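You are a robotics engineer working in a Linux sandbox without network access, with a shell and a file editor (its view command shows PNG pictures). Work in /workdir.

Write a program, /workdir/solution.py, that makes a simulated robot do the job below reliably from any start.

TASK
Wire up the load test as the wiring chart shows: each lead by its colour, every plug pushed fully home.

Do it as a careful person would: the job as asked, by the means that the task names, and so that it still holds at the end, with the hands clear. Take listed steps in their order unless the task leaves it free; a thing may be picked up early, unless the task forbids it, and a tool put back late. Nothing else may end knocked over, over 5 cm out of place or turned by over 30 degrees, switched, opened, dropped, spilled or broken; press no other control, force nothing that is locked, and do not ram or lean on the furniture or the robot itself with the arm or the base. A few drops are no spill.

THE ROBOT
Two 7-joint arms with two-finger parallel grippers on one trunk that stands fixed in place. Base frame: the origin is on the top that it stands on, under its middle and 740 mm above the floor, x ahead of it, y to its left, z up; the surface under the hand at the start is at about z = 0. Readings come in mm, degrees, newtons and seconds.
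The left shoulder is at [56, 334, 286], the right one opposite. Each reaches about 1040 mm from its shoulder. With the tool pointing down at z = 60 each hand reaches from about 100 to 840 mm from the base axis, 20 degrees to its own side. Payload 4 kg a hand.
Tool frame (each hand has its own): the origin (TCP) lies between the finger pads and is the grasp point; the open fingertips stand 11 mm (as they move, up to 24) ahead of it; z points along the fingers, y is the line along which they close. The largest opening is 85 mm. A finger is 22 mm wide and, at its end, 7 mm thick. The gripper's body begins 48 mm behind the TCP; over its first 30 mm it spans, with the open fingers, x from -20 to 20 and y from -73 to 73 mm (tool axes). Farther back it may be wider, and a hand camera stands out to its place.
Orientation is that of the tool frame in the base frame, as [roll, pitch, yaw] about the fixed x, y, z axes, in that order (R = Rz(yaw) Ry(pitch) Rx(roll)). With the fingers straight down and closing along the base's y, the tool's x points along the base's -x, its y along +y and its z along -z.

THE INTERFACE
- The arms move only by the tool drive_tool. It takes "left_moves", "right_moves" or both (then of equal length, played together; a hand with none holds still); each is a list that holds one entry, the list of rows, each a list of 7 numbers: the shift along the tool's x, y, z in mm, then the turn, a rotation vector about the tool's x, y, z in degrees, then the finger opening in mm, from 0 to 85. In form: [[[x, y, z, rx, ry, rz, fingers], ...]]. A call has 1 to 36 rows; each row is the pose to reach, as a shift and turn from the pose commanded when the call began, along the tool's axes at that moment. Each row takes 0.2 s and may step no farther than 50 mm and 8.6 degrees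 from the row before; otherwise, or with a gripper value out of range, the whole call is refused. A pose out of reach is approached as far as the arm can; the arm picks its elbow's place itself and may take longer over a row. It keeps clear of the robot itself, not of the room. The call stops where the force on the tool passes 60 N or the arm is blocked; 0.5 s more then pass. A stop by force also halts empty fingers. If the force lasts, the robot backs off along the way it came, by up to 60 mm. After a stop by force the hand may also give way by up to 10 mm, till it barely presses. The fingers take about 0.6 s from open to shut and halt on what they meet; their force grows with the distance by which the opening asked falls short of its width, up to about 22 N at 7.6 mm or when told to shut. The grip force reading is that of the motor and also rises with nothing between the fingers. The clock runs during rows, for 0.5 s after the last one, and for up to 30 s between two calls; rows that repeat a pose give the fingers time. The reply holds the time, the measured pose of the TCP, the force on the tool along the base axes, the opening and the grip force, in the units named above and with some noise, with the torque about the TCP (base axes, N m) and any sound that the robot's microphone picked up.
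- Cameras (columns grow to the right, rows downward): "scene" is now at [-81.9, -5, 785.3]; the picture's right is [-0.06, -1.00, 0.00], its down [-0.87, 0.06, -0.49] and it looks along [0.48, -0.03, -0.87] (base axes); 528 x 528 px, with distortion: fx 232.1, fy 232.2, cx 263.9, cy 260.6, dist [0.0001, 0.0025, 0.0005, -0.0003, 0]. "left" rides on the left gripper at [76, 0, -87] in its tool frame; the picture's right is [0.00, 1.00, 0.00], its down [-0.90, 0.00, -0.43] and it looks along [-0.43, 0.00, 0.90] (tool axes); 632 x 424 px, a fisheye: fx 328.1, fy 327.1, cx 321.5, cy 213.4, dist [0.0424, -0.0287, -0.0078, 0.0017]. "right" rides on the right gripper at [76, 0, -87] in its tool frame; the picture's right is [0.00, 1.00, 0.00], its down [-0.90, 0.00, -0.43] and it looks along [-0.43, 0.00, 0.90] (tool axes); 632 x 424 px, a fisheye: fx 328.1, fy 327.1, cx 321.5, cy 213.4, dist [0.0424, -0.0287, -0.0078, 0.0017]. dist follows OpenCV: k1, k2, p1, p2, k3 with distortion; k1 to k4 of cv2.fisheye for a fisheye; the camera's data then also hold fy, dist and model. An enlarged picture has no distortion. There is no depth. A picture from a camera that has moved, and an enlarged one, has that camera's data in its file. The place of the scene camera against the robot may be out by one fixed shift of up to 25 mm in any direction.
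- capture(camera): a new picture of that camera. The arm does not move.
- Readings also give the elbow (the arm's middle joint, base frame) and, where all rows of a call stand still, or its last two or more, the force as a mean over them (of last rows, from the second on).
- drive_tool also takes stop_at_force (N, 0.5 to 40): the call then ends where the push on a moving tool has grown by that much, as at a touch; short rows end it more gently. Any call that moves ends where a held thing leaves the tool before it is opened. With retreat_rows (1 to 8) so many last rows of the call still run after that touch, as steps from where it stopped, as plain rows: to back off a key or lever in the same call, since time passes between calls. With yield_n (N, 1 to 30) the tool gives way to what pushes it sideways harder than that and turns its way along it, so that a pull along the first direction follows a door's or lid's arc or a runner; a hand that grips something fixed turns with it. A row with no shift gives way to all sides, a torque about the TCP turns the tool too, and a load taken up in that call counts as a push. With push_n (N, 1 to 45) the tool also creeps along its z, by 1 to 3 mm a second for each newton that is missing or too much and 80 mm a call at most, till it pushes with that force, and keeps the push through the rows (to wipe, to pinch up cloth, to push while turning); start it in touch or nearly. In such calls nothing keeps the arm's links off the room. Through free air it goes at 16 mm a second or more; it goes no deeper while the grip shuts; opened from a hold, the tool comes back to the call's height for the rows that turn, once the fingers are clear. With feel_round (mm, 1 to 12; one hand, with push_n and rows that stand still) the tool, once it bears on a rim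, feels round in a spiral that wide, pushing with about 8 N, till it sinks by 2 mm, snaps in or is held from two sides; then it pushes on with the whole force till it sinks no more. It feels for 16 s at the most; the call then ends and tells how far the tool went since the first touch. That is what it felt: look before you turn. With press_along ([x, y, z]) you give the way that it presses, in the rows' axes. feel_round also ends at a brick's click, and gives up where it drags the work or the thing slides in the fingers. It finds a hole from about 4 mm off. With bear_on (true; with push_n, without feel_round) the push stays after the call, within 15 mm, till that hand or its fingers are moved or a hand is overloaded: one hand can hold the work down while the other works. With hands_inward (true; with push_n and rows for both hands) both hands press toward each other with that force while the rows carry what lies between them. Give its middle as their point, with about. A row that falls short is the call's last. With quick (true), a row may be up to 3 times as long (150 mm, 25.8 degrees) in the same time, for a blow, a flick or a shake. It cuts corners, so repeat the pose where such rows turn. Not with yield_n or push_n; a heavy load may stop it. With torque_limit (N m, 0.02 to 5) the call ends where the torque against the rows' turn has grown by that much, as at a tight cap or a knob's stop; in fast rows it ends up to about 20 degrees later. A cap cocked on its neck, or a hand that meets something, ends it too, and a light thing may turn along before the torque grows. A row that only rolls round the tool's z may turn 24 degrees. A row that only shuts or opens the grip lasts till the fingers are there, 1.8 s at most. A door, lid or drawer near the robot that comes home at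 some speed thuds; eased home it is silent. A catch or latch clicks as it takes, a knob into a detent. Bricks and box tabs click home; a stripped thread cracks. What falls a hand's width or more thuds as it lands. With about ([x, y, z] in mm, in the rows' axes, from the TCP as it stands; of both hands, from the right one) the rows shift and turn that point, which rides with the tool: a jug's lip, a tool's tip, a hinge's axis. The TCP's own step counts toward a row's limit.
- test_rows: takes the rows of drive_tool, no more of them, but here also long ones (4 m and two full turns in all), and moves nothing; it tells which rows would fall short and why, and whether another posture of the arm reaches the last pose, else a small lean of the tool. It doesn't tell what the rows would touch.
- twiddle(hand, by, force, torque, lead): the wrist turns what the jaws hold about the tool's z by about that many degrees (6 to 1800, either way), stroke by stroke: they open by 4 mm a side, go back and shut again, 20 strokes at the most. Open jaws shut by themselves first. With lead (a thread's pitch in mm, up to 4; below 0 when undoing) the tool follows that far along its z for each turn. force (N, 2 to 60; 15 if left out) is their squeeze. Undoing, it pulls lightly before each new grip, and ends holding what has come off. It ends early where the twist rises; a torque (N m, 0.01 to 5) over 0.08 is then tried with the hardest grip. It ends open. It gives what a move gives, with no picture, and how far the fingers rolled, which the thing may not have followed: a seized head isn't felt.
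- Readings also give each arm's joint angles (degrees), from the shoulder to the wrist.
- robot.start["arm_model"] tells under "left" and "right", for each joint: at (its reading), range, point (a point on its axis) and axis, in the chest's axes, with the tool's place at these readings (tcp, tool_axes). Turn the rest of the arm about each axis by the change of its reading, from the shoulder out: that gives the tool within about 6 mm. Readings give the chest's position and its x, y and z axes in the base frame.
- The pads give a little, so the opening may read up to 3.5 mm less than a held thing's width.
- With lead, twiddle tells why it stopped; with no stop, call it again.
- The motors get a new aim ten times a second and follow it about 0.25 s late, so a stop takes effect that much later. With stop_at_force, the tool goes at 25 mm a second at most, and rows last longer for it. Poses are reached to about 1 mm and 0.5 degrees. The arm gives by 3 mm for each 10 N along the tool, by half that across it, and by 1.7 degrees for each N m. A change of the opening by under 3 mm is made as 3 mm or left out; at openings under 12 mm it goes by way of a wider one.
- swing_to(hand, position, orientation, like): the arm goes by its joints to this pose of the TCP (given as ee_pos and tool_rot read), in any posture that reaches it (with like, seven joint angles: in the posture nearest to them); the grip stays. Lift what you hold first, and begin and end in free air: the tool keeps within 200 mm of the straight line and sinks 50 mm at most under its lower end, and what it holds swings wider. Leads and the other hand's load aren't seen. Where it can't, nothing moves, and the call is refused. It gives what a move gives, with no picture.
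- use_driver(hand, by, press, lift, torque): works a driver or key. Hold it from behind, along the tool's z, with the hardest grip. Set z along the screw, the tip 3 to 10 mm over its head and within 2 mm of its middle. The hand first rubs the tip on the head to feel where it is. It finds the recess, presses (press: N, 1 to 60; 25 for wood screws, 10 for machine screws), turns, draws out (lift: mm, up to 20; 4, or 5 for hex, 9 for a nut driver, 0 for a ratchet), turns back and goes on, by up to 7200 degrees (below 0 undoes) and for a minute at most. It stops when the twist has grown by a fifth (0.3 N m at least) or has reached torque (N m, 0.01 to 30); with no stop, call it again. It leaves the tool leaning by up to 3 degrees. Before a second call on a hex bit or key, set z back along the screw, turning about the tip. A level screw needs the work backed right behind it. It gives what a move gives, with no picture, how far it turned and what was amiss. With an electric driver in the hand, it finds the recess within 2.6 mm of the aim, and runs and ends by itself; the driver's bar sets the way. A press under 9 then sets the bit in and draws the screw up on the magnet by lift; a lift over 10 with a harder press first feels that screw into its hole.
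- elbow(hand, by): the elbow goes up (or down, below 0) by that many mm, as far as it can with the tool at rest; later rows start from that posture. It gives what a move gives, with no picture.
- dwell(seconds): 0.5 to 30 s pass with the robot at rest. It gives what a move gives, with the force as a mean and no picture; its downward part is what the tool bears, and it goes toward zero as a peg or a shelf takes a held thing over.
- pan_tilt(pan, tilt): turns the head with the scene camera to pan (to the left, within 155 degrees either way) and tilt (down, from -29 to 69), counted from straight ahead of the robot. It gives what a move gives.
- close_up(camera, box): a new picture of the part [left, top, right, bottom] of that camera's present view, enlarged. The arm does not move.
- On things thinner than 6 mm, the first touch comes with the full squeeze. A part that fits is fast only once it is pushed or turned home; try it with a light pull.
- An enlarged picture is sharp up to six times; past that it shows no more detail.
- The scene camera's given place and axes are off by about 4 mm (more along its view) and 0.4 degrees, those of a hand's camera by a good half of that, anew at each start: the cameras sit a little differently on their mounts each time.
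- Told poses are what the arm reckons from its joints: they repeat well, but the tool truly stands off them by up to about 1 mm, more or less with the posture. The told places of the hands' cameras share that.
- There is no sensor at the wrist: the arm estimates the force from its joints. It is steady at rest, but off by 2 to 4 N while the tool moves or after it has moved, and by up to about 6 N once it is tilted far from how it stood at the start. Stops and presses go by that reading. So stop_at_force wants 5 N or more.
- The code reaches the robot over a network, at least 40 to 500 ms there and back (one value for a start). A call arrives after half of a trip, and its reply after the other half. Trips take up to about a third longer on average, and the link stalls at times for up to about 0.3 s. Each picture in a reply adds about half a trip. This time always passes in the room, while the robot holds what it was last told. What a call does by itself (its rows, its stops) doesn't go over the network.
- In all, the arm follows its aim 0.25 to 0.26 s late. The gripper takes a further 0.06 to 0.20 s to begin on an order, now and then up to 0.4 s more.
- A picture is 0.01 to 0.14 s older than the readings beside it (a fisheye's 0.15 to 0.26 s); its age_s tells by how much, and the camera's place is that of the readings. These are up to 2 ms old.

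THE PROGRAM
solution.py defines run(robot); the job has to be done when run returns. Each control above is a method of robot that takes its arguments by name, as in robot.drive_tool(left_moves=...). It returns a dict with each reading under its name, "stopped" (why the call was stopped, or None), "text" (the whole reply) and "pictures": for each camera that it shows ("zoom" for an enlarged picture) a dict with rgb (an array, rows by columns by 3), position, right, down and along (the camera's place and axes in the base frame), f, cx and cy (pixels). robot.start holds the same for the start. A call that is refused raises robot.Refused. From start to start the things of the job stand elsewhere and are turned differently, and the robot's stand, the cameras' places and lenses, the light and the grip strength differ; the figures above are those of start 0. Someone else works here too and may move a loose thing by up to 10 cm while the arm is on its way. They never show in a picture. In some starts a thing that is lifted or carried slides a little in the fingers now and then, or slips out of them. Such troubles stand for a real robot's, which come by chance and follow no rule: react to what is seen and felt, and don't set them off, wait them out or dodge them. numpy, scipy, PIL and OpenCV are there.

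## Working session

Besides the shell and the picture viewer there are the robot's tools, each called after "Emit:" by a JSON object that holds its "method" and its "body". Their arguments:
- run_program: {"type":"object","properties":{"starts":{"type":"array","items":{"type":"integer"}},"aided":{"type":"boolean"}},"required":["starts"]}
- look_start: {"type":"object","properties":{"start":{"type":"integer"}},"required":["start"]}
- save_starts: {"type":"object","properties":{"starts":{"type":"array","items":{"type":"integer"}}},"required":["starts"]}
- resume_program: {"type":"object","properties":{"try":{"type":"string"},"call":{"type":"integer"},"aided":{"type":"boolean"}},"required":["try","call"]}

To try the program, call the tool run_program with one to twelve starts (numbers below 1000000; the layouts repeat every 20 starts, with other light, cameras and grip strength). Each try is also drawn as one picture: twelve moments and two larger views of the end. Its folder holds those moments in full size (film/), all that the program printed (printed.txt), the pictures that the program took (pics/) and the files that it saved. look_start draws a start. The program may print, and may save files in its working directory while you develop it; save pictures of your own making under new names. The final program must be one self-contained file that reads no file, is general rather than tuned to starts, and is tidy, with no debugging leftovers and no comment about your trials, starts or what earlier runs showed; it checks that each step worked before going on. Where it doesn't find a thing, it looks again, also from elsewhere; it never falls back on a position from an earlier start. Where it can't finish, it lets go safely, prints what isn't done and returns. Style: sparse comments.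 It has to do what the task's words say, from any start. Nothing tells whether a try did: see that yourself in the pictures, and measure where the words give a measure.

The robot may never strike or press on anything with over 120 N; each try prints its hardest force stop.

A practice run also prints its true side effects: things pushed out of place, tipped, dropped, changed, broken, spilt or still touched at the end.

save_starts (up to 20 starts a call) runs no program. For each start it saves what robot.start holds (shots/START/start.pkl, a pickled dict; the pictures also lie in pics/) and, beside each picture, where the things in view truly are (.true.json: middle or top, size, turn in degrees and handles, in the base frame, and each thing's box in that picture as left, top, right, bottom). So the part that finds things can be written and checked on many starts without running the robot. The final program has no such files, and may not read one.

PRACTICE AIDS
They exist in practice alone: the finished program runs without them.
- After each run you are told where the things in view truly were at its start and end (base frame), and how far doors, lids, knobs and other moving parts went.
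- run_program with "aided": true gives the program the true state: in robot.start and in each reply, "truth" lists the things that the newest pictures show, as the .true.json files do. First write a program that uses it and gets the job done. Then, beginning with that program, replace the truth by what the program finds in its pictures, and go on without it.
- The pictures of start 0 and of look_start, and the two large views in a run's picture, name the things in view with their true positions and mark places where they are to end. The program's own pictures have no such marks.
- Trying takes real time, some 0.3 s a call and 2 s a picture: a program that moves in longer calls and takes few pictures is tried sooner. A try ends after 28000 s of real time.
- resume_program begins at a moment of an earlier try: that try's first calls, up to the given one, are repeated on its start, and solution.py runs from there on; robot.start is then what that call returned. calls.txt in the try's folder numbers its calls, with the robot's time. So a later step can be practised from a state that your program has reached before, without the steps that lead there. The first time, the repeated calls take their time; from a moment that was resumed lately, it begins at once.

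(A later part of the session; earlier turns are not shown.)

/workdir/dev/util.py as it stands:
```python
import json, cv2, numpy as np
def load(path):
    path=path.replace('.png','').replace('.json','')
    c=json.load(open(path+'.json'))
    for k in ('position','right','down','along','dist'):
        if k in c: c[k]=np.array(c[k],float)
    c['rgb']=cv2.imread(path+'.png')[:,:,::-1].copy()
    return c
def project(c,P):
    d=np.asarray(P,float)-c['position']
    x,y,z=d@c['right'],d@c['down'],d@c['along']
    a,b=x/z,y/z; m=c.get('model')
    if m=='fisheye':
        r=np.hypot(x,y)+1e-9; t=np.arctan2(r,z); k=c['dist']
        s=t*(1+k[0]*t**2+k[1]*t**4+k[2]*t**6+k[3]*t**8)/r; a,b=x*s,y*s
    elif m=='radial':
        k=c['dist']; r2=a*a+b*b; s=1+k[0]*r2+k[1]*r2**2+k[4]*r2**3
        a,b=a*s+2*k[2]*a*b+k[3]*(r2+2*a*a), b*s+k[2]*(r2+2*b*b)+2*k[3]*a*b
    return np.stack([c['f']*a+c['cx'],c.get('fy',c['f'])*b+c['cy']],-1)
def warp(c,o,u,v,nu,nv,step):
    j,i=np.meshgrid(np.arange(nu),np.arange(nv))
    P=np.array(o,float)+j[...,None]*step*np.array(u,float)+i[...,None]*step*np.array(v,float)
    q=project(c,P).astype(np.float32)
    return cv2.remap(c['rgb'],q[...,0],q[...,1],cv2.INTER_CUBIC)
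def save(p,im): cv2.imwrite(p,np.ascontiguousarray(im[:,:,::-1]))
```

```bash
cd /workdir; sed -n 1,520p dev/sol.py
```

```text
"""Wires the load test as its chart shows: each lead by its colour, every plug pushed home."""
from collections import Counter, namedtuple
from itertools import product

import cv2
import numpy as np
from scipy.optimize import minimize
from scipy.spatial.transform import Rotation

X, Y, Z = np.eye(3)

# Sizes in mm. A plug's own axes: x toward the pin, origin in the middle of its body.
BODY, SIDE, TIP, RELIEF = 14.0, 6.0, 30.0, 24.0
SOCKET_Z = 36.0
Unit = namedtuple("Unit", "name sockets width height")
UNITS = (Unit("supply", (0, 1), 135, 116), Unit("board", (2, 3, 4, 5), 190, 90),
         Unit("ammeter", (6, 7), 130, 101), Unit("load", (8, 9), 150, 111))
TINTS = {"red": (1, .34, .31), "yellow": (1, .82, .22), "green": (.45, 1, .59), "blue": (.39, .55, 1)}
COLOURS = (*TINTS, "black")


def unit(v):
    return v / np.linalg.norm(v, axis=-1, keepdims=True)


def wrap(angle):
    return (angle + 180) % 360 - 180


def ramp(v, low, high):
    return np.clip((v - low) / (high - low), 0, 1)


def flat(heading):
    a = np.radians(heading)
    return np.stack([np.cos(a), np.sin(a), 0 * a], -1)


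def attitude(heading, pitch=0, roll=0):
    """Axes of something that points along heading, is rolled about that line and pitched up."""
    angles = np.stack(np.broadcast_arrays(-np.asarray(pitch), roll, heading), -1)
    return Rotation.from_euler("yxz", angles, degrees=True).as_matrix()


def disc(radius):
    return cv2.getStructuringElement(cv2.MORPH_ELLIPSE, (2 * radius + 1,) * 2)


# ---------------------------------------------------------------- pictures

class View:
    def __init__(self, picture, shift=0):
        self.picture = picture
        self.rgb = picture["rgb"].astype(np.float32)
        self.position = np.array(picture["position"], float) + shift
        self.axes = np.array([picture[k] for k in ("right", "down", "along")], float)

    def project(self, points):
        p = self.picture
        local = (np.asarray(points) - self.position) @ self.axes.T
        plane = local[..., :2] / np.maximum(local[..., 2:], 1)
        if p.get("model") == "fisheye":
            radius = np.linalg.norm(plane, axis=-1, keepdims=True) + 1e-9
            angle = np.arctan(radius)
            plane = plane / radius * angle * np.polyval([*p["dist"][::-1], 1], angle ** 2)
        return plane * p["f"] + (p["cx"], p["cy"])

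    def sample(self, grid):
        """The colours at a grid of places, below zero where they are out of view."""
        pixels = self.project(grid).astype(np.float32)
        rgb = cv2.remap(self.rgb, pixels, None, cv2.INTER_LINEAR, borderMode=cv2.BORDER_REPLICATE)
        rgb[((pixels < 0) | (pixels > np.array(self.rgb.shape[1::-1]) - 1)).any(-1)] = -1
        return rgb

    def slide(self, point, axis, level):
        """Where the line of sight through point meets the plane axis = level."""
        ray = point - self.position
        return self.position + ray * (level - self.position @ axis) / (ray @ axis)


def grid(origin, rows, row_steps, columns, column_steps):
    return origin + np.multiply.outer(row_steps, rows)[:, None] + np.multiply.outer(column_steps, columns)


def read(image, places):
    """Values of an image at (row, column) places."""
    cells = np.clip(np.rint(places).astype(int), 0, np.array(image.shape) - 1)
    return image[cells[..., 0], cells[..., 1]]


def peaks(score, floor, apart):
    top = cv2.dilate(score, np.ones((2 * apart + 1,) * 2, np.uint8))
    found = []
    for cell in sorted(np.argwhere((score >= top) & (score > floor)), key=lambda c: -score[tuple(c)]):
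        if all(np.abs(cell - other).max() > apart for other in found):
            found.append(cell)
    return found


def chroma(rgb):
    log = np.log(np.maximum(rgb, 0) + .03)
    return log - log.mean(-1, keepdims=True)


def white_of(rgb):
    """The colour of the plain grey that fills most of the picture."""
    seen = rgb[rgb[..., 0] >= 0]
    plain = seen[(np.ptp(seen, axis=1) < .35 * seen.max(1)) & (seen.max(1) > np.percentile(seen.max(1), 40))]
    return np.median(plain if len(plain) else seen, axis=0)


def depth_of(rgb, colour):
    tint = chroma(np.array(TINTS[colour]))
    return chroma(rgb) @ tint / (tint @ tint)


def likeness(rgb, colour, around=1.0, floor=.2):
    """0 to 1 for each pixel. rgb is divided by white; black is judged against the brightness around."""
    c = chroma(rgb)
    if colour == "black":
        dark = ramp(rgb.max(-1) / around, .62, .36) * ramp(np.linalg.norm(c, axis=-1), .4, .25)
        return np.float32(dark * (rgb[..., 0] >= 0))
    hue = unit(c + 1e-6) @ unit(chroma(np.array(TINTS[colour])))
    return np.float32(ramp(depth_of(rgb, colour), floor, .6 + floor * .7) * ramp(hue, .86, .93))


def surroundings(rgb, width):
    light = cv2.blur(np.float32(rgb.max(-1)), (3, 3))
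    return np.maximum(cv2.morphologyEx(light, cv2.MORPH_CLOSE, np.ones((width, width), np.uint8)), .05)


# ---------------------------------------------------------------- chart and sockets

def read_chart(view, middle):
    """The colour of the line under each of the ten terminals, from left to right."""
    votes = Counter()
    for slope in (0, -.03, .03, -.06, .06):
        rgb = view.sample(grid(middle + 150 * X, Z, np.arange(60, 300., 1.5), -Y + slope * Z, np.arange(-330, 330., .7)))
        rgb /= white_of(rgb)
        around = surroundings(rgb, 25)
        maps = np.array([likeness(rgb, colour, around) for colour in COLOURS])
        kinds = np.where(maps.max(0) > .4, maps.argmax(0), -1)
        for row in kinds:
            edges = np.flatnonzero(np.diff(np.r_[0, row >= 0, 0]))
            lines = [np.bincount(row[a:b]).argmax() for a, b in zip(edges[::2], edges[1::2]) if 3 <= b - a <= 14]
            for first in range(len(lines) - 9):
                ten = lines[first:first + 10]
                if all(ten.count(k) == 2 for k in range(len(COLOURS))):
                    votes[tuple(COLOURS[k] for k in ten)] += 1
    (best, count), (_, other) = (votes.most_common(2) + [(None, 0)] * 2)[:2]
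    return best if count >= 6 and count > 3 * other else None


def ring_match(image, step, bands):
    """Weighted means over the circular bands (inner, outer, weight) about each pixel."""
    reach = int(max(band[1] for band in bands) / step) + 1
    radius = np.hypot(*np.mgrid[-reach:reach + 1, -reach:reach + 1]) * step
    kernel = 0
    for inner, outer, weight in bands:
        band = ramp(radius, inner - step / 2, inner + step / 2) * ramp(radius, outer + step / 2, outer - step / 2)
        kernel = kernel + weight * band / band.sum()
    return cv2.filter2D(np.float32(image), -1, np.float32(kernel), borderType=cv2.BORDER_REPLICATE)


def ring_scores(view, places, step):
    """How well a red and a black socket ring fit at each place of an upright grid."""
    rgb = view.sample(places)
    unseen = ring_match(rgb[..., 0] < 0, step, [(-1, 10, 1)]) > .02
    c = chroma(rgb / 100)
    red = ramp(c[..., 0] - c[..., 1:].max(-1), .15, .6)
    pale = np.log(np.maximum(rgb.max(-1), 0) + 5) + np.linalg.norm(c, axis=-1)
    scores = (ring_match(red, step, [(4.2, 8, 1), (9.3, 12, -1), (-1, 2.5, -.3)]),
              ring_match(pale, step, [(4.2, 8, -1.3), (9.3, 11.5, 1), (2.3, 3.5, .3)]))
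    return [np.where(unseen, 0, score) for score in scores]


def find_pairs(view, faces):
    """Socket pairs (red, then black on its right) on upright faces near the given x, best first."""
    step, found = .5, []
    for face in faces:
        foot = face * X + SOCKET_Z * Z
        span = np.arange(-600, 600, step)
        span = span[view.sample(grid(foot, Z, [0], Y, span))[0, :, 0] >= 0]
        if len(span) < 200:
            continue
        places = grid(foot, Z, np.arange(-50, 50, step), Y, span)
        red, black = ring_scores(view, places, step)
        for row, column in peaks(red, .35, 20):
            top, left = max(row - 10, 0), max(column - 112, 0)
            window = black[top:row + 11, left:max(column - 70, 1)]
            cell = np.add(np.unravel_index(window.argmax(), window.shape), (top, left))
            pair = np.array([view.slide(places[tuple(c)], Z, SOCKET_Z) for c in ((row, column), cell)])
            if window.max() > .15:
                found.append((red[row, column] + min(window.max(), .5), pair))
    pairs = []
    for _, pair in sorted(found, key=lambda f: -f[0]):
        if all(np.linalg.norm(pair[0] - other[0]) > 30 for other in pairs):
            pairs.append(pair)
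    return pairs


# ---------------------------------------------------------------- plugs

Plug = namedtuple("Plug", "colour at heading score")


class Table:
    """The table from above, a pixel to the millimetre, as one likeness map for each colour."""

    def __init__(self, views, low, high):
        self.low = np.array(low, float)
        self.places = grid(np.r_[low, SIDE], X, np.arange(high[0] - low[0]), Y, np.arange(high[1] - low[1]))
        rgb = np.full(self.places.shape, -1, np.float32)
        for view in views:
            rgb = np.where(rgb < 0, view.sample(self.places), rgb)
        self.white = white_of(rgb)
        self.rgb = rgb / self.white
        around = surroundings(self.rgb, 31)
        self.maps = {colour: likeness(self.rgb, colour, around) for colour in COLOURS}

    def blank(self, mask):
        for image in self.maps.values():
            image[mask] = 0

    def under(self, image, points):
        return read(image, points[..., :2] - self.low)

    def bulky(self):
        """Where there is something thicker than a cord."""
        return np.any([cv2.morphologyEx(np.uint8(m > .4), cv2.MORPH_OPEN, disc(4)) for m in self.maps.values()], 0)

    def on_cord(self, plug):
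        """Whether a long thin line leaves the plug's back."""
        thin = np.any([m > .3 for m in self.maps.values()], 0) & ~cv2.dilate(np.uint8(self.bulky()), disc(1)).astype(bool)
        _, labels, stats, _ = cv2.connectedComponentsWithStats(cv2.dilate(np.uint8(thin), disc(2)))
        behind = self.under(labels, plug.at + np.array(list(product(range(-36, -23, 3), (-3, 0, 3), (0,))))
                            @ attitude(plug.heading).T)
        return any(label and np.hypot(*stats[label, 2:4]) > 130 for label in behind)

    def plugs(self, colour):
        """Places that look like a plug with a cord, best first."""
        image = cv2.GaussianBlur(self.maps[colour], (0, 0), .7)
        headings, ahead, aside = np.array(list(product(range(0, 360, 6), range(-12, 13, 2), (-2, 0, 2)))).T
        along, across = flat(headings)[:, :2], flat(headings + 90)[:, :2]
        found = []
        for cell in peaks(cv2.GaussianBlur(image, (0, 0), 4), .5, 8):
            middles = cell + ahead[:, None] * along + aside[:, None] * across

            def mean(xs, ys):
                x, y = np.array(list(product(xs, ys))).T[:, :, None, None]
                return read(image, middles + x * along + y * across).mean(0)

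            body = range(-12, 13, 3)
            tail = np.max([mean((-30, -33, -36), (y,)) for y in range(-6, 7, 2)], axis=0)
            score = (mean(body, (-4, -2, 2, 4)) + .3 * mean((-17, -20, -23), (0,)) + .3 * tail
                     - np.maximum(mean(body, (-9,)), mean(body, (9,))) - .5 * mean((-23, -27, -31), (-7, 7))
                     - .5 * mean((19, 23), (-4, 4)) - .5 * mean((22, 28, 34), (0,))) / 1.6
            best = score.argmax()
            found.append(Plug(colour, np.r_[middles[best] + self.low, SIDE], float(headings[best]), score[best]))
        plugs = []
        for plug in sorted(found, key=lambda p: -p.score):
            if plug.score > .45 and all(np.linalg.norm(plug.at - other.at) > 13 for other in plugs):
                plugs.append(plug)
        return plugs


def plug_parts():
    corners = np.array(list(product((-1, 1), repeat=3)))
    body = np.vstack([corners * (np.array([BODY, SIDE, SIDE]) - 1 + axis) for axis in (X, Y, Z, np.full(3, .58))])
    rim = flat(np.arange(0, 360, 20.))[:, [2, 0, 1]]
    return body, np.vstack([rim * 4.8 - BODY * X, rim * 3 - RELIEF * X])


PLUG_PARTS = plug_parts()


def silhouette(view, parts):
    mask = np.zeros(view.rgb.shape[:2], np.uint8)
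    for part in parts:
        cv2.fillConvexPoly(mask, cv2.convexHull(np.int32(16 * view.project(part))), 255, cv2.LINE_8, 4)
    return mask


def outline(view, at, axes):
    return silhouette(view, [at + part @ axes.T for part in PLUG_PARTS])


def fit_outline(view, evidence, place, steps, start=0, spread=np.inf):
    """The changes, fed to place(), at which the plug's outline covers most evidence; and how well it does."""
    area = np.count_nonzero(outline(view, *place(np.zeros(len(steps)))))

    def cover(change):
        mask = outline(view, *place(change))
        return cv2.mean(evidence, mask)[0] * cv2.countNonZero(mask) / max(area, 1)

    change = np.zeros(len(steps)) + start
    for size in (1, -.5):
        simplex = np.vstack([change, change + size * np.diag(steps)])
        change = minimize(lambda c: .002 * np.sum((c / spread) ** 2) - cover(c), change, method="Nelder-Mead",
                          options=dict(initial_simplex=simplex, xatol=.03, fatol=1e-4)).x
    return change, cover(change)


# ---------------------------------------------------------------- arms
# A pose is (x, y, z, heading, tilt, roll). At zero angles the fingers point down, the camera is on the near side.

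DOWN = np.diag([-1., 1, -1])
FORWARD, UPWARD = np.eye(6)[[0, 2]]
FINGERTIP = 24.0
SHOULDER, UPPER_ARM, FOREARM, HAND = np.array([60., 330, 285]), 420.8, 314.4, 309.6
# Both arms' columns, the parked arm's upper arm and the head's mast, as seen by the left arm.
TRUNK = (((60, 330, 0), (60, 330, 285), 50), ((60, -330, 0), (60, -330, 285), 50),
         ((60, -330, 285), (-26, -357, 696), 50), ((0, 0, 0), (-80, 0, 785), 40))


def pose_at(point, heading, tilt, roll=0):
    return np.r_[point, heading, tilt, roll]


def raised(pose, by):
    """The pose drawn back along the fingers."""
    return pose + np.r_[by * attitude(*pose[3:])[:, 2], 0, 0, 0]


def above(pose, height):
    return np.r_[pose[:2], max(pose[2], height), pose[3:]]


def between(poses, shift, turn):
    """Poses in even steps along a chain of poses, without the first."""
    legs = []
    for a, b in zip(poses, poses[1:]):
        count = int(max(np.linalg.norm(b[:3] - a[:3]) / shift, np.linalg.norm(b[3:] - a[3:]) / turn)) + 1
        legs.append(np.linspace(a, b, count + 1)[1:])
    return np.vstack(legs)


def posture(side, poses, swing):
    """Joint angles and elbow places (mirrored to the left arm), with the elbow swung out by so many degrees."""
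    def angle(a, b, axis):
        return np.degrees(np.arctan2((np.cross(a, b) * axis).sum(-1), (a * b).sum(-1)))

    poses = np.atleast_2d(poses) * (1, side, 1, side, 1, side)
    axes = attitude(*poses[:, 3:].T)
    fingers, jaws = -axes[:, :, 2], axes[:, :, 1]
    span = poses[:, :3] - HAND * fingers - SHOULDER
    length, line = np.linalg.norm(span, axis=1, keepdims=True), unit(span)
    up = unit(Z - line * line[:, 2:])
    ahead = (UPPER_ARM ** 2 - FOREARM ** 2 + length ** 2) / (2 * length)
    out = np.cos(np.radians(swing)) * up + np.sin(np.radians(swing)) * np.cross(up, line)
    elbow = ahead * line + np.sqrt(np.maximum(UPPER_ARM ** 2 - ahead ** 2, 1)) * out
    upper, fore = unit(elbow), unit(span - elbow)
    second, fourth, sixth = unit(np.cross(Z, upper)), unit(np.cross(upper, fore)), unit(np.cross(fore, fingers))
    joints = np.stack([-np.degrees(np.arctan2(upper[:, 1], upper[:, 0])), angle(Z, upper, second),
                       angle(second, fourth, upper), angle(upper, fore, fourth), angle(fourth, sixth, fore),
                       angle(fore, fingers, sixth), wrap(angle(sixth, jaws, fingers) + 180)], -1)
    return joints, elbow + SHOULDER


def distance_to(points, a, b):
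    a, b = np.array(a, float), np.array(b, float)
    along = np.clip((points - a) @ (b - a) / ((b - a) @ (b - a)), 0, 1)
    return np.linalg.norm(points - a - along[..., None] * (b - a), axis=-1)


def ease(side, poses):
    """What there is to spare, in degrees or mm, before a joint's limit or the robot's own body."""
    poses, spare = np.atleast_2d(poses), []
    for swing in (0, 15):
        joints, _ = posture(side, poses, swing)
        spare += [142 - joints[:, 3], joints[:, 3] - 32, 114 - joints[:, 5], joints[:, 5] - 12, 166 - abs(joints[:, 6])]
    for offset, radius in (((-76, 0, 87), 42), ((0, 0, 80), 70), ((0, 0, 200), 65), ((0, 0, HAND), 72)):
        points = (poses[:, :3] + attitude(*poses[:, 3:].T) @ offset) * (1, side, 1)
        spare += [distance_to(points, a, b) - radius - girth for a, b, girth in TRUNK]
    return np.min(spare)


def finger_offset(view, pose, gap):
    """How far a hand's camera sits from its told place, from the edges of the open fingers against a pale ground."""
    axes, scan, normals, offsets = attitude(*pose[3:]), np.arange(-9, 9, .1), [], []
    for side in (-1, 1):
        for edge, along, inward in (((11, side * gap / 2, 10), Z, side * Y), ((-11, side * (gap / 2 + 3.5), -11), Y, Z)):
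            edge, along, inward = pose[:3] + axes @ edge, axes @ along, axes @ inward
            light = view.sample(grid(edge, along, np.linspace(-1, 1, 5), inward, scan)).mean((0, 2))
            pale, dark = light[:10].mean(), light.min()
            if pale < 1.5 * dark + 5:
                return None
            seen = edge + inward * scan[np.argmax(light < .7 * pale + .3 * dark)]
            normals.append(unit(np.cross(seen - view.position, along)))
            offsets.append(normals[-1] @ (edge - view.position))
    return np.linalg.lstsq(np.array(normals), offsets, rcond=None)[0] @ axes


class Arm:
    def __init__(self, cell, name):
        self.cell, self.name = cell, name
        self.side = 1 if name == "left" else -1
        self.heading, self.opening, self.parked = 0., 30., False
        self.picture = cell.state["pictures"][name]
        here, view = self.pose(), View(self.picture)
        self.lens_at = (view.position - here[:3]) @ attitude(*here[3:])
        self.lens_axes = view.axes @ attitude(*here[3:])
        self.lens_offset = np.zeros(3)

    def reading(self, name):
        return np.array(self.cell.state[f"{self.name}_{name}"], float)

    def pose(self):
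        axes = Rotation.from_euler("xyz", self.reading("tool_rot"), degrees=True).as_matrix() @ DOWN
        pitch, roll, heading = Rotation.from_matrix(axes).as_euler("yxz", degrees=True)
        return pose_at(self.reading("ee_pos"), self.heading + wrap(heading - self.heading), -pitch, roll)

    def holding(self):
        return 9.5 < self.reading("finger_gap") < 13.5

    def drive(self, rows, **options):
        self.parked = False
        rows = [[float(v) for v in row] for row in rows]
        return self.cell.call("drive_tool", **{f"{self.name}_moves": [rows]}, **options)

    def glide(self, *targets, step=35, **options):
        """Straight lines through the targets. True if the hand got there."""
        path = between([self.pose(), *targets], step, 6.5)
        path = np.vstack([path, path[-1:]])
        for part in np.array_split(path, len(path) // 30 + 1):
            here = self.pose()
            axes = attitude(*here[3:]) @ DOWN
            turns = Rotation.from_matrix(axes.T @ attitude(*part[:, 3:].T) @ DOWN).as_rotvec(degrees=True)
            reply = self.drive(np.c_[(part[:, :3] - here[:3]) @ axes, turns, np.full(len(part), self.opening)], **options)
            self.heading = part[np.linalg.norm(part[:, :3] - self.reading("ee_pos"), axis=1)[::-1].argmin() * -1 - 1, 3]
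            if reply["stopped"] or np.linalg.norm(part[-1, :3] - self.reading("ee_pos")) > 10:
                return False
        return True

    def fingers(self, *openings):
        self.opening = openings[-1]
        self.drive([[0] * 6 + [opening] for opening in openings for _ in range(2)])

    def swing(self, pose):
        joints = posture(self.side, pose, 5)[0][0]
        if abs(joints[0]) > 100:
            joints[:3] = wrap(joints[0] + 180), -joints[1], wrap(joints[2] + 180)
        angles = Rotation.from_matrix(attitude(*pose[3:]) @ DOWN).as_euler("xyz", degrees=True)
        try:
            self.cell.call("swing_to", hand=self.name, position=pose[:3].tolist(), orientation=angles.tolist(),
                           like=joints.tolist())
        except self.cell.robot.Refused as why:
            note("swing refused", why)  #dbg
            return False
        self.heading, self.parked = pose[3], False
        return np.linalg.norm(self.pose()[:3] - pose[:3]) < 10

    def park(self):
        if self.parked:
            return
        here = self.pose()
        if here[2] < 190:
            self.glide(above(raised(here, 50), 0), above(raised(here, 50), 200))
        rest = pose_at((420, 395 * self.side, 492), 25 * self.side, 30)
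        if not self.swing(rest):
            self.glide(above(self.pose(), 400))
            self.swing(rest)
        self.parked = True

    def look(self, points):
        here = self.pose()
        axes = attitude(*here[3:])
        right, down, along = self.lens_axes @ axes.T
        lens = dict(self.picture, position=here[:3] + axes @ self.lens_at, right=right, down=down, along=along)
        return self.cell.close_up(self.name, View(lens, axes @ self.lens_offset), points, axes @ self.lens_offset)

    def calibrate(self):
        self.fingers(85, 85)
        here = self.pose()
        view = self.look(here[:3] + box(np.zeros(3), 14, 52, 16) @ attitude(*here[3:]).T)
        for _ in range(2):
            offset = finger_offset(view, here, self.reading("finger_gap"))
            note("lens", self.name, offset)  #dbg
            if offset is not None:
                self.lens_offset += offset
                view.position += attitude(*here[3:]) @ offset
        self.fingers(30)
        self.parked = True


def box(middle, *half):
    return middle + np.array(list(product((-1, 1), repeat=3))) * half


# ---------------------------------------------------------------- choosing a grip

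class Grip(namedtuple("Grip", "skew tilt lean back clear")):
    """How the hand stands to a plug: turned, tilted, leant sideways, set back, and how high its tips stay."""

    @property
    def opening(self):
        return 23 + .35 * abs(self.skew)

    @property
    def cost(self):
        return (1.5 * (self.skew / 40) ** 2 + abs(self.lean) / 6 + (self.tilt - 16) / 35
                + .3 * (self.clear > 3) + .3 * (self.back > 5))

    def pose(self, plug):
        heading = plug.heading + self.skew
        axes = attitude(heading, self.tilt, self.lean)
        lowest = 11 * abs(axes[2, 0]) + (self.opening / 2 + 7) * abs(axes[2, 1])
        tip = plug.at - self.back * flat(heading) + axes[:, 2] * (self.clear + lowest - plug.at[2]) / axes[2, 2]
        return pose_at(tip + FINGERTIP * axes[:, 2], heading, self.tilt, self.lean)

    def points(self):
        """Points on the hand's outside, and on the area that its tips sweep, in the axes of a plug at the origin."""
        half, levels = self.opening / 2, np.arange(0, 131, 10.)
        steps = (0, 12, 50, 72, 100, 130)
        deep = np.interp(levels, steps, (11, 11, 16, 20, 20, 40))
        wide = np.interp(levels, steps, (half + 7, half + 15, half + 38, 60 + half / 4, 64 + half / 4, 45))
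        shell = [(i * d, j * w, z) for z, d, w in zip(levels, deep, wide) for i in (-1, 0, 1) for j in (-1, 1)]
        shell += product((-98, -76, -54), (-24, 0, 24), (95,))
        across = np.linspace(7.5, half + 8, 6)
        tips = list(product(np.linspace(-11, 11, 9), np.r_[across, -across], (0,)))
```

```bash
cd /workdir; sed -n 520,971p dev/sol.py
```

```text
        tips = list(product(np.linspace(-11, 11, 9), np.r_[across, -across], (0,)))
        way = np.vstack([np.array(shell) + lift * Z for lift in (0, 30, 70)])
        pose = self.pose(Plug(None, SIDE * Z, 0, 0))
        return [pose[:3] + (points - FINGERTIP * Z) @ attitude(*pose[3:]).T for points in (way, np.array(tips))]


GRIPS = [Grip(*g) for g in product(range(-40, 41, 10), (16, 24, 31), (0, -8, 8, -15, 15), (2.5, 7), (2, 4.3))]
SHELLS, TIPS = (np.array(points) for points in zip(*(grip.points() for grip in GRIPS)))


class Ground:
    """How high things stand on the table: those not to be touched, and the leads."""

    def __init__(self, table, cell):
        self.table = table
        x, y = table.places[..., 0], table.places[..., 1]
        hard = np.where((x < 100) & ((abs(y) < 35) | (abs(y) > 285)), 300., 0)
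        for each in UNITS:
            hard = np.where(cell.footprint(each, table.places), np.maximum(hard, each.height), hard)
        soft = np.zeros(x.shape, np.float32)
        for colour, image in table.maps.items():
            points = table.places[image > .5]
            height = np.full(len(points), 3.8)
            for socket in cell.plugged(colour):
                away = np.linalg.norm(points - cell.sockets[socket], axis=1)
                height = np.maximum(height, 42 * ramp(away, 150, 50))
            points += (cell.eye.position - points) * ((height - SIDE) / cell.eye.position[2])[:, None]
            cells = np.clip(np.rint(points[:, :2] - table.low).astype(int), 0, np.array(x.shape) - 1)
            np.maximum.at(soft, tuple(cells.T), height)
        for socket in cell.done:
            hard[np.linalg.norm(table.places - cell.sockets[socket] * (1, 1, 0) + 18 * X, axis=-1) < 19] += 44
        self.soft, self.bulky = soft, table.bulky()
        self.hard = [cv2.dilate(np.float32(hard), disc(margin)) for margin in (3, 9)]
        self.room = cv2.distanceTransform(np.uint8((soft == 0) & (hard == 0)), cv2.DIST_L2, 3)

    def grips(self, plug):
        """The grips that keep clear of the units, as (cost, grip), best first."""
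        under = self.table.under
        local = (self.table.places - plug.at) @ attitude(plug.heading)
        own = (abs(local[..., 0] + 3) < 26) & (abs(local[..., 1]) < 8.5)
        soft = np.where(own, 0, np.maximum(self.soft, 13 * self.bulky))
        body = (abs(local[..., 0]) < BODY) & (abs(local[..., 1]) < 4)
        covered = sum((image[body] > .5).sum() for colour, image in self.table.maps.items() if colour != plug.colour) > 12
        shells, tips = (plug.at * (1, 1, 0) + points @ attitude(plug.heading).T for points in (SHELLS, TIPS))
        hit, near = ((under(hard, shells) > shells[..., 2]).any(1) for hard in self.hard)
        pressed = np.clip(under(soft, tips) - tips[..., 2], 0, 6).sum(1)
        brushed = (under(soft, shells) > shells[..., 2] + 2).sum(1)
        costs = near + 5 * covered + np.minimum(pressed / 6, 8) + .3 * brushed
        return sorted((grip.cost + cost, grip) for grip, cost, barred in zip(GRIPS, costs, hit) if not barred)


# ---------------------------------------------------------------- the job

Hold = namedtuple("Hold", "at tilt")  # a held plug's middle in the hand's axes, and the tilt that makes it level
Plan = namedtuple("Plan", "cost arm plug grip socket roll landing")
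STAND_OFF, HANG = 55, 520


def hold_of(pose, plug):
    return Hold((plug.at - pose[:3]) @ attitude(*pose[3:]), pose[4])


def carrying(hold, middle, heading, roll=0):
    """The hand's pose that puts the held plug's middle there, level."""
    return pose_at(middle - attitude(heading, hold.tilt, roll) @ hold.at, heading, hold.tilt, roll)


class Cell:
    def __init__(self, robot):
        self.robot, self.state = robot, robot.start
        self.arms = [Arm(self, "left"), Arm(self, "right")]
        self.shift = np.zeros(3)
        self.eye = self.sockets = self.chart = None
        self.done = set()
        self.setbacks = []

    def call(self, name, **arguments):
        self.state = {**self.state, **getattr(self.robot, name)(**arguments)}
        return self.state

    def close_up(self, camera, view, points, shift):
        pixels = view.project(points)
        size = np.array(view.rgb.shape[1::-1])
        half = min(np.ptp(pixels, axis=0).max(), size.min() - 2) / 2
        middle = np.clip((pixels.min(0) + pixels.max(0)) / 2, half, size - half)
        reply = self.call("close_up", camera=camera, box=[int(v) for v in np.r_[middle - half, middle + half]])
        return View(reply["pictures"]["zoom"], shift)

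    def overview(self):
        for arm in self.arms:
            arm.park()
        return [self.close_up("scene", self.eye, box((215, y, 20), 215, 240, 20), self.shift) for y in (210, -230)]

    def plugged(self, colour):
        return [socket for socket in self.done if self.chart[socket] == colour]

    def facing(self, socket):
        """The heading on which a plug goes into this socket."""
        across = self.sockets[socket & ~1] - self.sockets[socket | 1]
        return -np.degrees(np.arctan2(across[0], across[1]))

    def footprint(self, each, points, margin=0):
        local = (points - self.sockets[list(each.sockets)].mean(0)) @ attitude(self.facing(each.sockets[0]))
        return (local[..., 0] > -margin) & (abs(local[..., 1]) < each.width / 2 + margin)

    # ---- getting to know the bench

    def find_sockets(self):
        for tilt in (62, 54, 68):
            self.call("pan_tilt", pan=0, tilt=tilt)
            self.eye = View(self.call("capture", camera="scene")["pictures"]["scene"], self.shift)
            views, pairs = self.overview(), []
            for pair in (pair for view in views for pair in find_pairs(view, (280, 340, 400))):
                if all(np.linalg.norm(pair[0] - other[0]) > 30 for other in pairs):
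                    pairs.append(pair)
            note("pairs", np.array(pairs)[:, :, :2].reshape(-1, 4))  #dbg
            if len(pairs) >= 5:
                row = np.median([pair[0, 0] for pair in pairs])
                pairs = sorted(pairs, key=lambda pair: abs(pair[0, 0] - row))[:5]
                self.sockets = np.vstack(sorted(pairs, key=lambda pair: -pair[0, 1]))
                if self.survey():
                    return True
        return False

    def survey(self):
        """Measures the sockets with the hands' cameras, and from that where the scene camera really is."""
        seen = {}
        for arm, group in zip(self.arms, (self.sockets[:6], self.sockets[4:])):
            middle = group.mean(0)
            arm.swing(pose_at((middle[0] - 45, middle[1], 230), 0, 10))
            view = arm.look(box(middle, 10, np.ptp(group[:, 1]) / 2 + 45, 20))
            arm.park()
            for pair in find_pairs(view, middle[0] + np.array([-40, 0, 30])):
                gaps = np.linalg.norm(self.sockets[::2] - pair[0], axis=1)
                if gaps.min() < 42:
                    seen.setdefault(2 * gaps.argmin(), pair)
        if len(seen) < 4:
            return False
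        found = [socket + k for socket in seen for k in (0, 1)]
        measured = np.vstack(list(seen.values()))
        rays = unit(self.sockets - self.eye.position)
        across = np.eye(3) - rays[found, :, None] * rays[found, None, :]
        eye = np.linalg.lstsq(np.vstack(across), np.einsum("nij,nj->ni", across, measured).ravel(), rcond=None)[0]
        self.shift = self.shift + eye - self.eye.position
        self.eye.position = eye
        self.sockets = eye + rays * ((SOCKET_Z - eye[2]) / rays[:, 2:])
        self.sockets[found] = measured
        note("sockets", self.shift, len(seen), self.sockets[:, :2].ravel())  #dbg
        return True

    def find_chart(self):
        middle = self.sockets.mean(0) * (1, 1, 0)
        for half in (250, 330, 200):
            view = self.close_up("scene", self.eye, box(middle + (170, 0, 190), 50, half, 110), self.shift)
            self.chart = read_chart(view, middle)
            if self.chart:
                return True
        return False

    def seat_units(self):
        """Eases a unit that stands out of the row back to the rail, which then takes the push of the plugs."""
        faces = [self.sockets[list(each.sockets)].mean(0) for each in UNITS]
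        row, moved = np.median([face[0] for face in faces]), False
        for each, face in zip(UNITS, faces):
            if row - face[0] < 6:
                continue
            arm = self.arms[int(face[1] > 0)]
            nose = Hold(11 * X - FINGERTIP * Z, 30)
            roll = min((0, -15 * arm.side), key=lambda r: -ease(arm.side, carrying(nose, face, 0, r)))
            start, end = (carrying(nose, np.array([x, face[1], 55]), 0, roll) for x in (face[0] - 15, row + 6))
            if arm.swing(above(start - 30 * FORWARD, 210)):
                arm.fingers(0)
                arm.glide(start)
                arm.glide(end, step=3, stop_at_force=34)
                arm.glide(arm.pose() - 25 * FORWARD)
                arm.fingers(30)
                moved = True
            arm.park()
        return moved

    def look_round(self):
        views = self.overview()
        table = Table(views, (-30, -520), (int(self.sockets[:, 0].max()) + 40, 480))
        table.blank(np.any([self.footprint(each, table.places, 3) for each in UNITS], 0))
        for socket in sorted(self.done):
            body = grid(self.sockets[socket] + SIDE * Z, flat(self.facing(socket)), np.arange(-25, -7.), Y, np.arange(-6, 7.))
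            rgb = np.max([view.sample(body) for view in views], 0) / table.white
            note("check", socket, likeness(rgb, self.chart[socket]).mean())  #dbg
            if likeness(rgb, self.chart[socket]).mean() < .3:
                self.done.remove(socket)
        plugs = []
        for colour in COLOURS:
            ends = [self.eye.slide(self.sockets[s] - 14 * X, Z, SIDE) for s in self.plugged(colour)]
            loose = [plug for plug in table.plugs(colour)[:6]
                     if all(np.linalg.norm(plug.at - end) > 22 for end in ends) and table.on_cord(plug)]
            plugs += loose[:2 - len(ends)]
        note("plugs", [(p.colour[:3], p.at[:2], p.heading, p.score) for p in plugs])  #dbg
        snapshot(table, plugs)  #dbg
        return table, plugs

    # ---- planning

    def entry(self, hold, socket, roll, out, lift=0):
        """The pose that has the held plug lined up, its middle so far out from the socket."""
        heading = self.facing(socket)
        return carrying(hold, self.sockets[socket] - out * flat(heading) + lift * Z, heading, roll)

    def route(self, side, grasp, hold, socket, roll, landing):
        """The way from a grasp to the look at the socket. With a landing place, the whole lead is lifted clear of
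        the others on the way, and its free end set down there."""
        ready = self.entry(hold, socket, roll, STAND_OFF, 5)
        way = [above(raised(grasp, 45), 90)]
        if landing is None:
            return way + [above(ready - 15 * FORWARD, 120), ready]
        high = pose_at((260, landing[1] / 2, HANG), 0, 26, -20 * side)
        down = carrying(hold, landing + (75, 0, 400), 0)
        return way + [high, down, above((down + ready) / 2, 310), above(ready - 15 * FORWARD, 130), ready]

    def landing(self, ground, socket, other):
        """A clear place for a lead's free end, with the cord drawn nearly straight from the socket."""
        inward = np.sign(self.sockets[other, 1] - self.sockets[socket, 1])
        angle, reach = np.array(list(product(range(-50, 71, 4), range(300, 391, 10)))).T
        places = self.sockets[socket] * (1, 1, 0) + reach[:, None] * flat(180. - inward * angle)
        merit = np.minimum(ground.table.under(ground.room, places), 60) - .15 * abs(reach - 370) - .3 * abs(angle - 35)
        merit[(places[:, 0] < 65) | (abs(places[:, 1]) > 260)] -= 200
        return places[merit.argmax()], merit.max()

    def plan(self, table, plugs):
        ground, plans = Ground(table, self), []
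        begun = [plug for plug in plugs if self.plugged(plug.colour)]
        for plug in plugs:
            ends = [socket for socket, colour in enumerate(self.chart) if colour == plug.colour]
            grips = ground.grips(plug)
            failed = [grip for colour, at, grip in self.setbacks if colour == plug.colour and np.linalg.norm(at - plug.at) < 25]
            grips = sorted((cost + len(failed) + 2 * sum(abs(grip.skew - f.skew) < 15 for f in failed), grip) for cost, grip in grips)
            for arm, socket in product(self.arms, set(ends) - self.done):
                landing, urge = None, -8
                if plug not in begun:
                    landing, merit = self.landing(ground, socket, sum(ends) - socket)
                    urge = -merit / 40 - (plug.at[0] - self.sockets[socket, 0]) / 45
                option = self.workable(arm, plug, grips, socket, landing)
                if option:
                    plans.append(option._replace(cost=option.cost + urge))
        note("plans", [(p.arm.name[0], p.plug.colour[:3], int(p.plug.at[1]), p.socket, round(p.cost, 1)) for p in sorted(plans, key=lambda p: p.cost)[:6]])  #dbg
        return min(plans, key=lambda plan: plan.cost, default=None)

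    def workable(self, arm, plug, grips, socket, landing):
        """The cheapest grip with which this arm can take the plug all the way into the socket."""
        tried = set()
        for cost, grip in grips:
            if grip[:3] in tried or len(tried) > 40:
                continue
            tried.add(grip[:3])
            grasp = grip.pose(plug)
            if ease(arm.side, [grasp, above(raised(grasp, 70), 190)]) < 0:
                continue
            hold = hold_of(grasp, plug)
            for roll in (0, 10, -10, 20, -20, 28, -28):
                if ease(arm.side, [self.entry(hold, socket, roll, out) for out in (BODY, STAND_OFF + 15)]) > 3:
                    break
            else:
                continue
            for turned in (wrap(grasp[3]), wrap(grasp[3]) + 360 * arm.side):
                grasp[3] = turned
                if ease(arm.side, between([grasp, *self.route(arm.side, grasp, hold, socket, roll, landing)], 60, 15)) > 0:
                    cost += abs(roll) / 30 + max(abs(turned) - 170, 0) / 100
                    return Plan(cost, arm, plug._replace(heading=turned - grip.skew), grip, socket, roll, landing)
        return None

    # ---- doing

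    def pick(self, plan):
        """Takes the plug and returns how it lies in the hand, or None."""
        arm, grip, plug = plan.arm, plan.grip, plan.plug
        lookout = raised(grip.pose(plug), 70)
        if not arm.swing(above(lookout, 190)):
            return None
        arm.opening = grip.opening
        if not arm.glide(lookout):
            return None
        plug = self.look_closely(arm, plug)
        if plug is None:
            return None
        grasp = grip.pose(plug)
        arm.glide(raised(grasp, 25))
        if not arm.glide(grasp, step=5, stop_at_force=10) and arm.pose()[2] > grasp[2] + 3:
            return None
        arm.fingers(0)
        if abs(grip.skew) > 15 or arm.reading("finger_gap") > 12.4:
            arm.fingers(18, 0)
        note("gripped", arm.pose() - grasp, arm.reading("finger_gap"))  #dbg
        if not 11 < arm.reading("finger_gap") < 12.7:
            return None
        hold = hold_of(arm.pose(), plug)
        return hold._replace(at=hold.at * (1, 0, 1))

    def look_closely(self, arm, expected):
        view = arm.look(box(expected.at, 45, 45, 0))
        table = Table([view], expected.at[:2] - 55, expected.at[:2] + 55)
        near = [plug for plug in table.plugs(expected.colour)
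                if np.linalg.norm(plug.at - expected.at) < 16 and abs(wrap(plug.heading - expected.heading)) < 25]
        if not near:
            note("not seen", table.plugs(expected.colour))  #dbg
            return None
        at, heading = near[0].at, expected.heading + wrap(near[0].heading - expected.heading)
        change, cover = fit_outline(view, likeness(view.rgb / table.white, expected.colour),
                                    lambda c: (at + c * (1, 1, 0), attitude(heading + c[2])), (1.5, 1.5, 4))
        plug = expected._replace(at=at + change * (1, 1, 0), heading=heading + change[2])
        note("closely", plug.at - expected.at, plug.heading - expected.heading, cover, "at", plug.at + 3 * flat(plug.heading))  #dbg
        overlay(view, plug.at, attitude(plug.heading))  #dbg
        return plug if cover > .55 else None

    def look_at_hold(self, pose, view, hold, colour, socket):
        """Where the plug really lies between the fingers."""
        axes = attitude(*pose[3:])

        def place(change):
            return pose[:3] + axes @ (hold.at + (change[0], 0, change[1])), axes @ attitude(0, -hold.tilt - change[2])

        floor = view.sample(grid(self.sockets[socket] * (1, 1, 0), X, np.arange(-60, -10, 2.), Y, np.arange(-25, 25, 2.)))
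        rgb = view.rgb / white_of(floor)
        pads = silhouette(view, [pose[:3] + box((0, y, 0), 11, 10, FINGERTIP) @ axes.T for y in (-15.7, 15.7)]) > 0
        like = likeness(rgb, "black") * ~pads
        if colour == "black":
            evidence = np.where(pads, 0, 3 * like - 2)
        else:
            face = view.sample(grid(self.sockets[socket], Z, np.arange(-20, -10.), Y, np.arange(-6, 7.))) / white_of(floor)
            like = np.maximum(like, likeness(rgb, colour, floor=max(.2, np.median(depth_of(face, colour)) + .05)))
            evidence = np.where(pads, 1.5 * like - .5, 3 * like - 2)
        evidence = np.float32(evidence)
        starts = np.array([(.5 * k, .85 * k, pitch) for k in range(-8, 9) for pitch in range(-24, 25, 6)])
        start = max(starts, key=lambda c: evidence[outline(view, *place(c)) > 0].sum())
        change, cover = fit_outline(view, evidence, place, (1.5, 1.5, 3), start, (.8, .8, 6))
        note("hold", change, cover)  #dbg
        overlay(view, *place(change))  #dbg
        keep(dict(pose=pose, picture=view.picture, position=view.position, hold=tuple(hold), colour=colour, socket=socket, sockets=self.sockets))  #dbg
        return Hold(hold.at + (change[0], 0, change[1]), hold.tilt + change[2]) if cover > .3 else hold

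    def look_at_socket(self, view, socket):
        """The socket's middle as this camera has it, or None."""
        step = .25
        span = np.arange(-24, 24, step)
        places = grid(self.sockets[socket], Z, span, flat(self.facing(socket) + 90), span)
        rgb = view.sample(places)
        metal = np.log(np.maximum(rgb.min(-1), 0) + 10)
        score = ring_scores(view, places, step)[socket % 2] * .5
        score += np.minimum(*(ring_match(metal, step, [(2.7, 3.2, 1), (*band, -1)]) for band in ((-1, 2.1), (3.9, 5.5))))
        score[np.linalg.norm(places - self.sockets[socket], axis=-1) > 11] = -1
        best = np.unravel_index(score.argmax(), score.shape)
        note("ring", socket, places[best] - self.sockets[socket], score[best])  #dbg
        return places[best] if score[best] > .35 else None

    def push_home(self, plan, hold):
        """Lines the plug up by eye and pushes till it snaps in. Returns whether it did, and how it is held."""
        arm, socket = plan.arm, plan.socket
        heading = self.facing(socket)
        way = flat(heading)
        for attempt in range(4):
            if attempt:
                arm.glide(self.entry(hold, socket, plan.roll, STAND_OFF, 5), step=10)
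            if not arm.holding():
                break
            here = arm.pose()
            middle = here[:3] + attitude(*here[3:]) @ hold.at
            view = arm.look(np.vstack([box(middle - 5 * X, 28, 12, 10), box(self.sockets[socket], 1, 20, 16)]))
            hold = self.look_at_hold(here, view, hold, plan.plug.colour, socket)
            hole = self.look_at_socket(view, socket)
            if hole is None:
                hole = self.sockets[socket]

            def poised(out):
                return carrying(hold, hole - out * way, heading, plan.roll)

            arm.glide(poised(TIP + 8), step=10)
            arm.glide(poised(TIP + 6))
            arm.glide(poised(BODY), step=2, stop_at_force=7)
            heard, short = self.state["text"], (poised(BODY) - arm.pose())[:3] @ way
            note("touch", socket, "short", short, arm.pose() - poised(BODY + short))  #dbg
            if short > 11:
                hold = hold._replace(at=hold.at + attitude(0, -hold.tilt)[:, 0] * np.clip(short - TIP + BODY, -6, 6))
                if attempt:
                    along = (attitude(*arm.pose()[3:]) @ DOWN).T @ way
                    heard += arm.drive([[0] * 7] * 5, push_n=9, press_along=along.tolist(), feel_round=3 + attempt)["text"]
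                    short = (poised(BODY) - arm.pose())[:3] @ way
                    note("felt", short, arm.pose() - poised(BODY + short))  #dbg
            if "snap" not in heard and short <= 11:
                arm.glide(arm.pose() + np.r_[(short + 8) * way, 0, 0, 0], step=1.5, stop_at_force=28)
                heard += self.state["text"]
            note("pushed", "snap" in heard, "end", arm.pose() - poised(BODY))  #dbg
            if "snap" in heard:
                return True, hold
            arm.glide(arm.pose() - np.r_[(26 - min(short, 16)) * way, 0, 0, 0], step=5)
        return False, hold

    def set_down(self, arm, hold):
        """Lays a plug that is still in the hand on the table, away from the units."""
        here = arm.pose()
        spot = np.array([self.sockets[:, 0].min() - 110, np.clip(here[1], -230, 230), SIDE + 3])
        down = carrying(hold, spot, here[3])
        arm.glide(above(here, 90), above(down, max(here[2], 90)), above(down, 50), step=20)
        arm.glide(down, step=5, stop_at_force=8)

    def connect(self, plan):
        arm = plan.arm
        note("PLAN", arm.name, plan.plug, plan.grip, plan.socket, plan.roll, plan.landing)  #dbg
        hold = self.pick(plan)
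        if hold is not None:
            lift, *way = self.route(arm.side, arm.pose(), hold, plan.socket, plan.roll, plan.landing)
            arrived = arm.glide(lift, step=15)
            if plan.landing is not None:
                arrived = arrived and arm.glide(way.pop(0), step=20, stop_at_force=12)
                film(self)  #dbg
            home = False
            if arrived and arm.glide(*way, step=20):
                home, hold = self.push_home(plan, hold)
            if home:
                self.done.add(plan.socket)
            elif arm.holding():
                self.set_down(arm, hold)
        if plan.socket not in self.done:
            note("FAILED")  #dbg
            self.setbacks.append((plan.plug.colour, plan.plug.at, plan.grip))
        arm.fingers(24)
        arm.park()

    def work(self):
        for arm in self.arms:
            here = arm.pose()
            arm.glide(np.r_[min(here[0], 420), here[1], 420, here[3:]])
            arm.park()
            arm.calibrate()
        if not self.find_sockets():
            return "the sockets were not found"
        if not self.find_chart():
            return "the chart could not be read"
        if self.seat_units():
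            self.survey()
        while len(self.setbacks) < 8:
            table, plugs = self.look_round()
            if len(self.done) == len(self.chart):
                return None
            plan = self.plan(table, plugs)
            if plan is None:
                break
            self.connect(plan)
        return "; ".join(f"{self.chart[s]} lead not in the {each.name}" for each in UNITS for s in each.sockets if s not in self.done)


def run(robot):
    cell = Cell(robot)
    left = cell.work()
    print(f"Not done: {left}." if left else "All ten plugs are home.")
```

```bash
cd /workdir; cat dev/t7.py dev/load.py dev/cat.py; ls runs dev
```

```text
import sys,glob,json,time,pickle; sys.path.insert(0,'dev')
from util import load as L
from load import *
globals().update({k:v for k,v in module(say).items() if not k.startswith('__')})
class R: pass
out=[]
for s in range(20,32):
    r=R(); r.start=pickle.load(open(f'shots/{s%20}/start.pkl','rb')); c=Cell(r)
    for n,arm in zip(('008','009'),c.arms):
        v=View(L(f'runs/005_start{s}/pics/{n}_zoom')); H=v.axes.T@arm.lens_axes; p,ro,h=Rotation.from_matrix(H).as_euler('yxz',degrees=True)
        pose=pose_at(v.position-H@arm.lens_at,h,-p,ro)
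        o=finger_offset(v,pose,85.3)
        if o is None: print(s,n,None); continue
        v.position+=H@o; o2=finger_offset(v,pose,85.3); out.append(o+o2); say(s,n,o+o2,o2)
say(np.mean(out,0),np.std(out,0),c.arms[0].lens_at)
import sys; sys.path.insert(0,'/workdir/dev')
import dbg
def quiet(*a,**k): pass
def module(note=quiet,overlay=quiet):
    ns=dict(note=note,overlay=overlay,snapshot=quiet,film=quiet,keep=quiet,__name__='sol'); exec(compile(open('/workdir/dev/sol.py').read(),'/workdir/dev/sol.py','exec'),ns); dbg.LAST['mod']=ns; return ns
def say(*a): print(' '.join(dbg.fmt(x) for x in a))
import sys, cv2, numpy as np
out=sys.argv[1]; cols=int(sys.argv[2]); H=int(sys.argv[3])
ims=[]
for f in sys.argv[4:]:
    im=cv2.imread(f); s=H/im.shape[0]; im=cv2.resize(im,None,fx=s,fy=s,interpolation=cv2.INTER_AREA if s<1 else cv2.INTER_CUBIC)[:H]
    if im.shape[0]<H: im=np.pad(im,((0,H-im.shape[0]),(0,0),(0,0)))
    cv2.putText(im,f.split('/')[-1][:-4],(4,16),0,0.5,(255,0,255),1); ims.append(im)
rows=[np.hstack(ims[i:i+cols]) for i in range(0,len(ims),cols)]
W=max(r.shape[1] for r in rows)
cv2.imwrite(out,np.vstack([np.pad(r,((0,0),(0,W-r.shape[1]),(0,0))) for r in rows]))
dev:
__pycache__
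cat.py
dbg.py
exp1.py
exp2.py
exp3.py
load.py
m0.png
m1.png
m2.png
m3.png
mont.py
sol.py
t1.py
t2.py
t3.py
t4.py
t5.py
t6.py
t7.py
util.py
v.png

runs:
002_start1
003_start0
004_start0
005_start20
005_start21
005_start22
005_start23
005_start24
005_start25
005_start26
005_start27
005_start28
005_start29
005_start30
005_start31
006_start2
007_start0
007_start14
007_start2
007_start7
008_start0
009_start0
```

```bash
cd /workdir; sed -i 's/((-11, side \* (gap \/ 2 + 3.5), -11), Y, Z)/((-11, side * (gap \/ 2 + 3.5), -7.3), Y, Z)/' dev/sol.py; python dev/t7.py 2>&1 | tail -26
```

```text
20 008 [1.6 2.6 -1.7] [0.00 -0.00 -0.00]
20 009 [-2.4 -0.48 0.89] [0.00 0.00 0.05]
21 008 [0.40 0.70 0.89] [0.00 -0.00 -0.00]
21 009 [-2.4 1.2 3.0] [-0.10 0.05 0.30]
22 008 [0.01 0.40 -0.66] [0.00 -0.00 0.04]
22 009 None
23 008 [3.5 -0.76 -1.9] [0.10 0.05 -0.15]
23 009 None
24 008 [-0.51 1.5 0.34] [0.00 -0.00 -0.00]
24 009 [0.91 1.9 3.8] [0.00 0.10 -0.00]
25 008 [-2.8 0.15 -0.56] [0.00 -0.00 0.05]
25 009 [2.9 -1.9 0.71] [-0.10 -0.05 0.20]
26 008 [0.21 -0.50 0.60] [0.00 0.00 -0.00]
26 009 [-1.1 0.95 0.09] [0.00 0.00 0.05]
27 008 [1.4 0.59 0.29] [-0.00 0.00 0.00]
27 009 [-0.50 -2.3 -1.1] [0.00 0.00 -0.00]
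28 008 [-2.2 0.97 2.0] [0.00 -0.00 0.10]
28 009 [-1.5 -0.78 -0.48] [0.00 0.00 -0.05]
29 008 [0.21 -0.70 1.2] [0.00 0.00 -0.00]
29 009 [-3.3 1.6 5.3] [-0.42 0.01 5.0]
30 008 [2.4 -1.4 -5.0] [0.00 0.00 -0.05]
30 009 None
31 008 [1.4 -4.0 1.2] [0.00 0.00 0.30]
31 009 [2.8 0.66 -0.62] [0.00 -0.00 0.05]
[0.05 0.03 0.40] [2.0 1.5 2.1] [-75.6 0.20 87.6]
```

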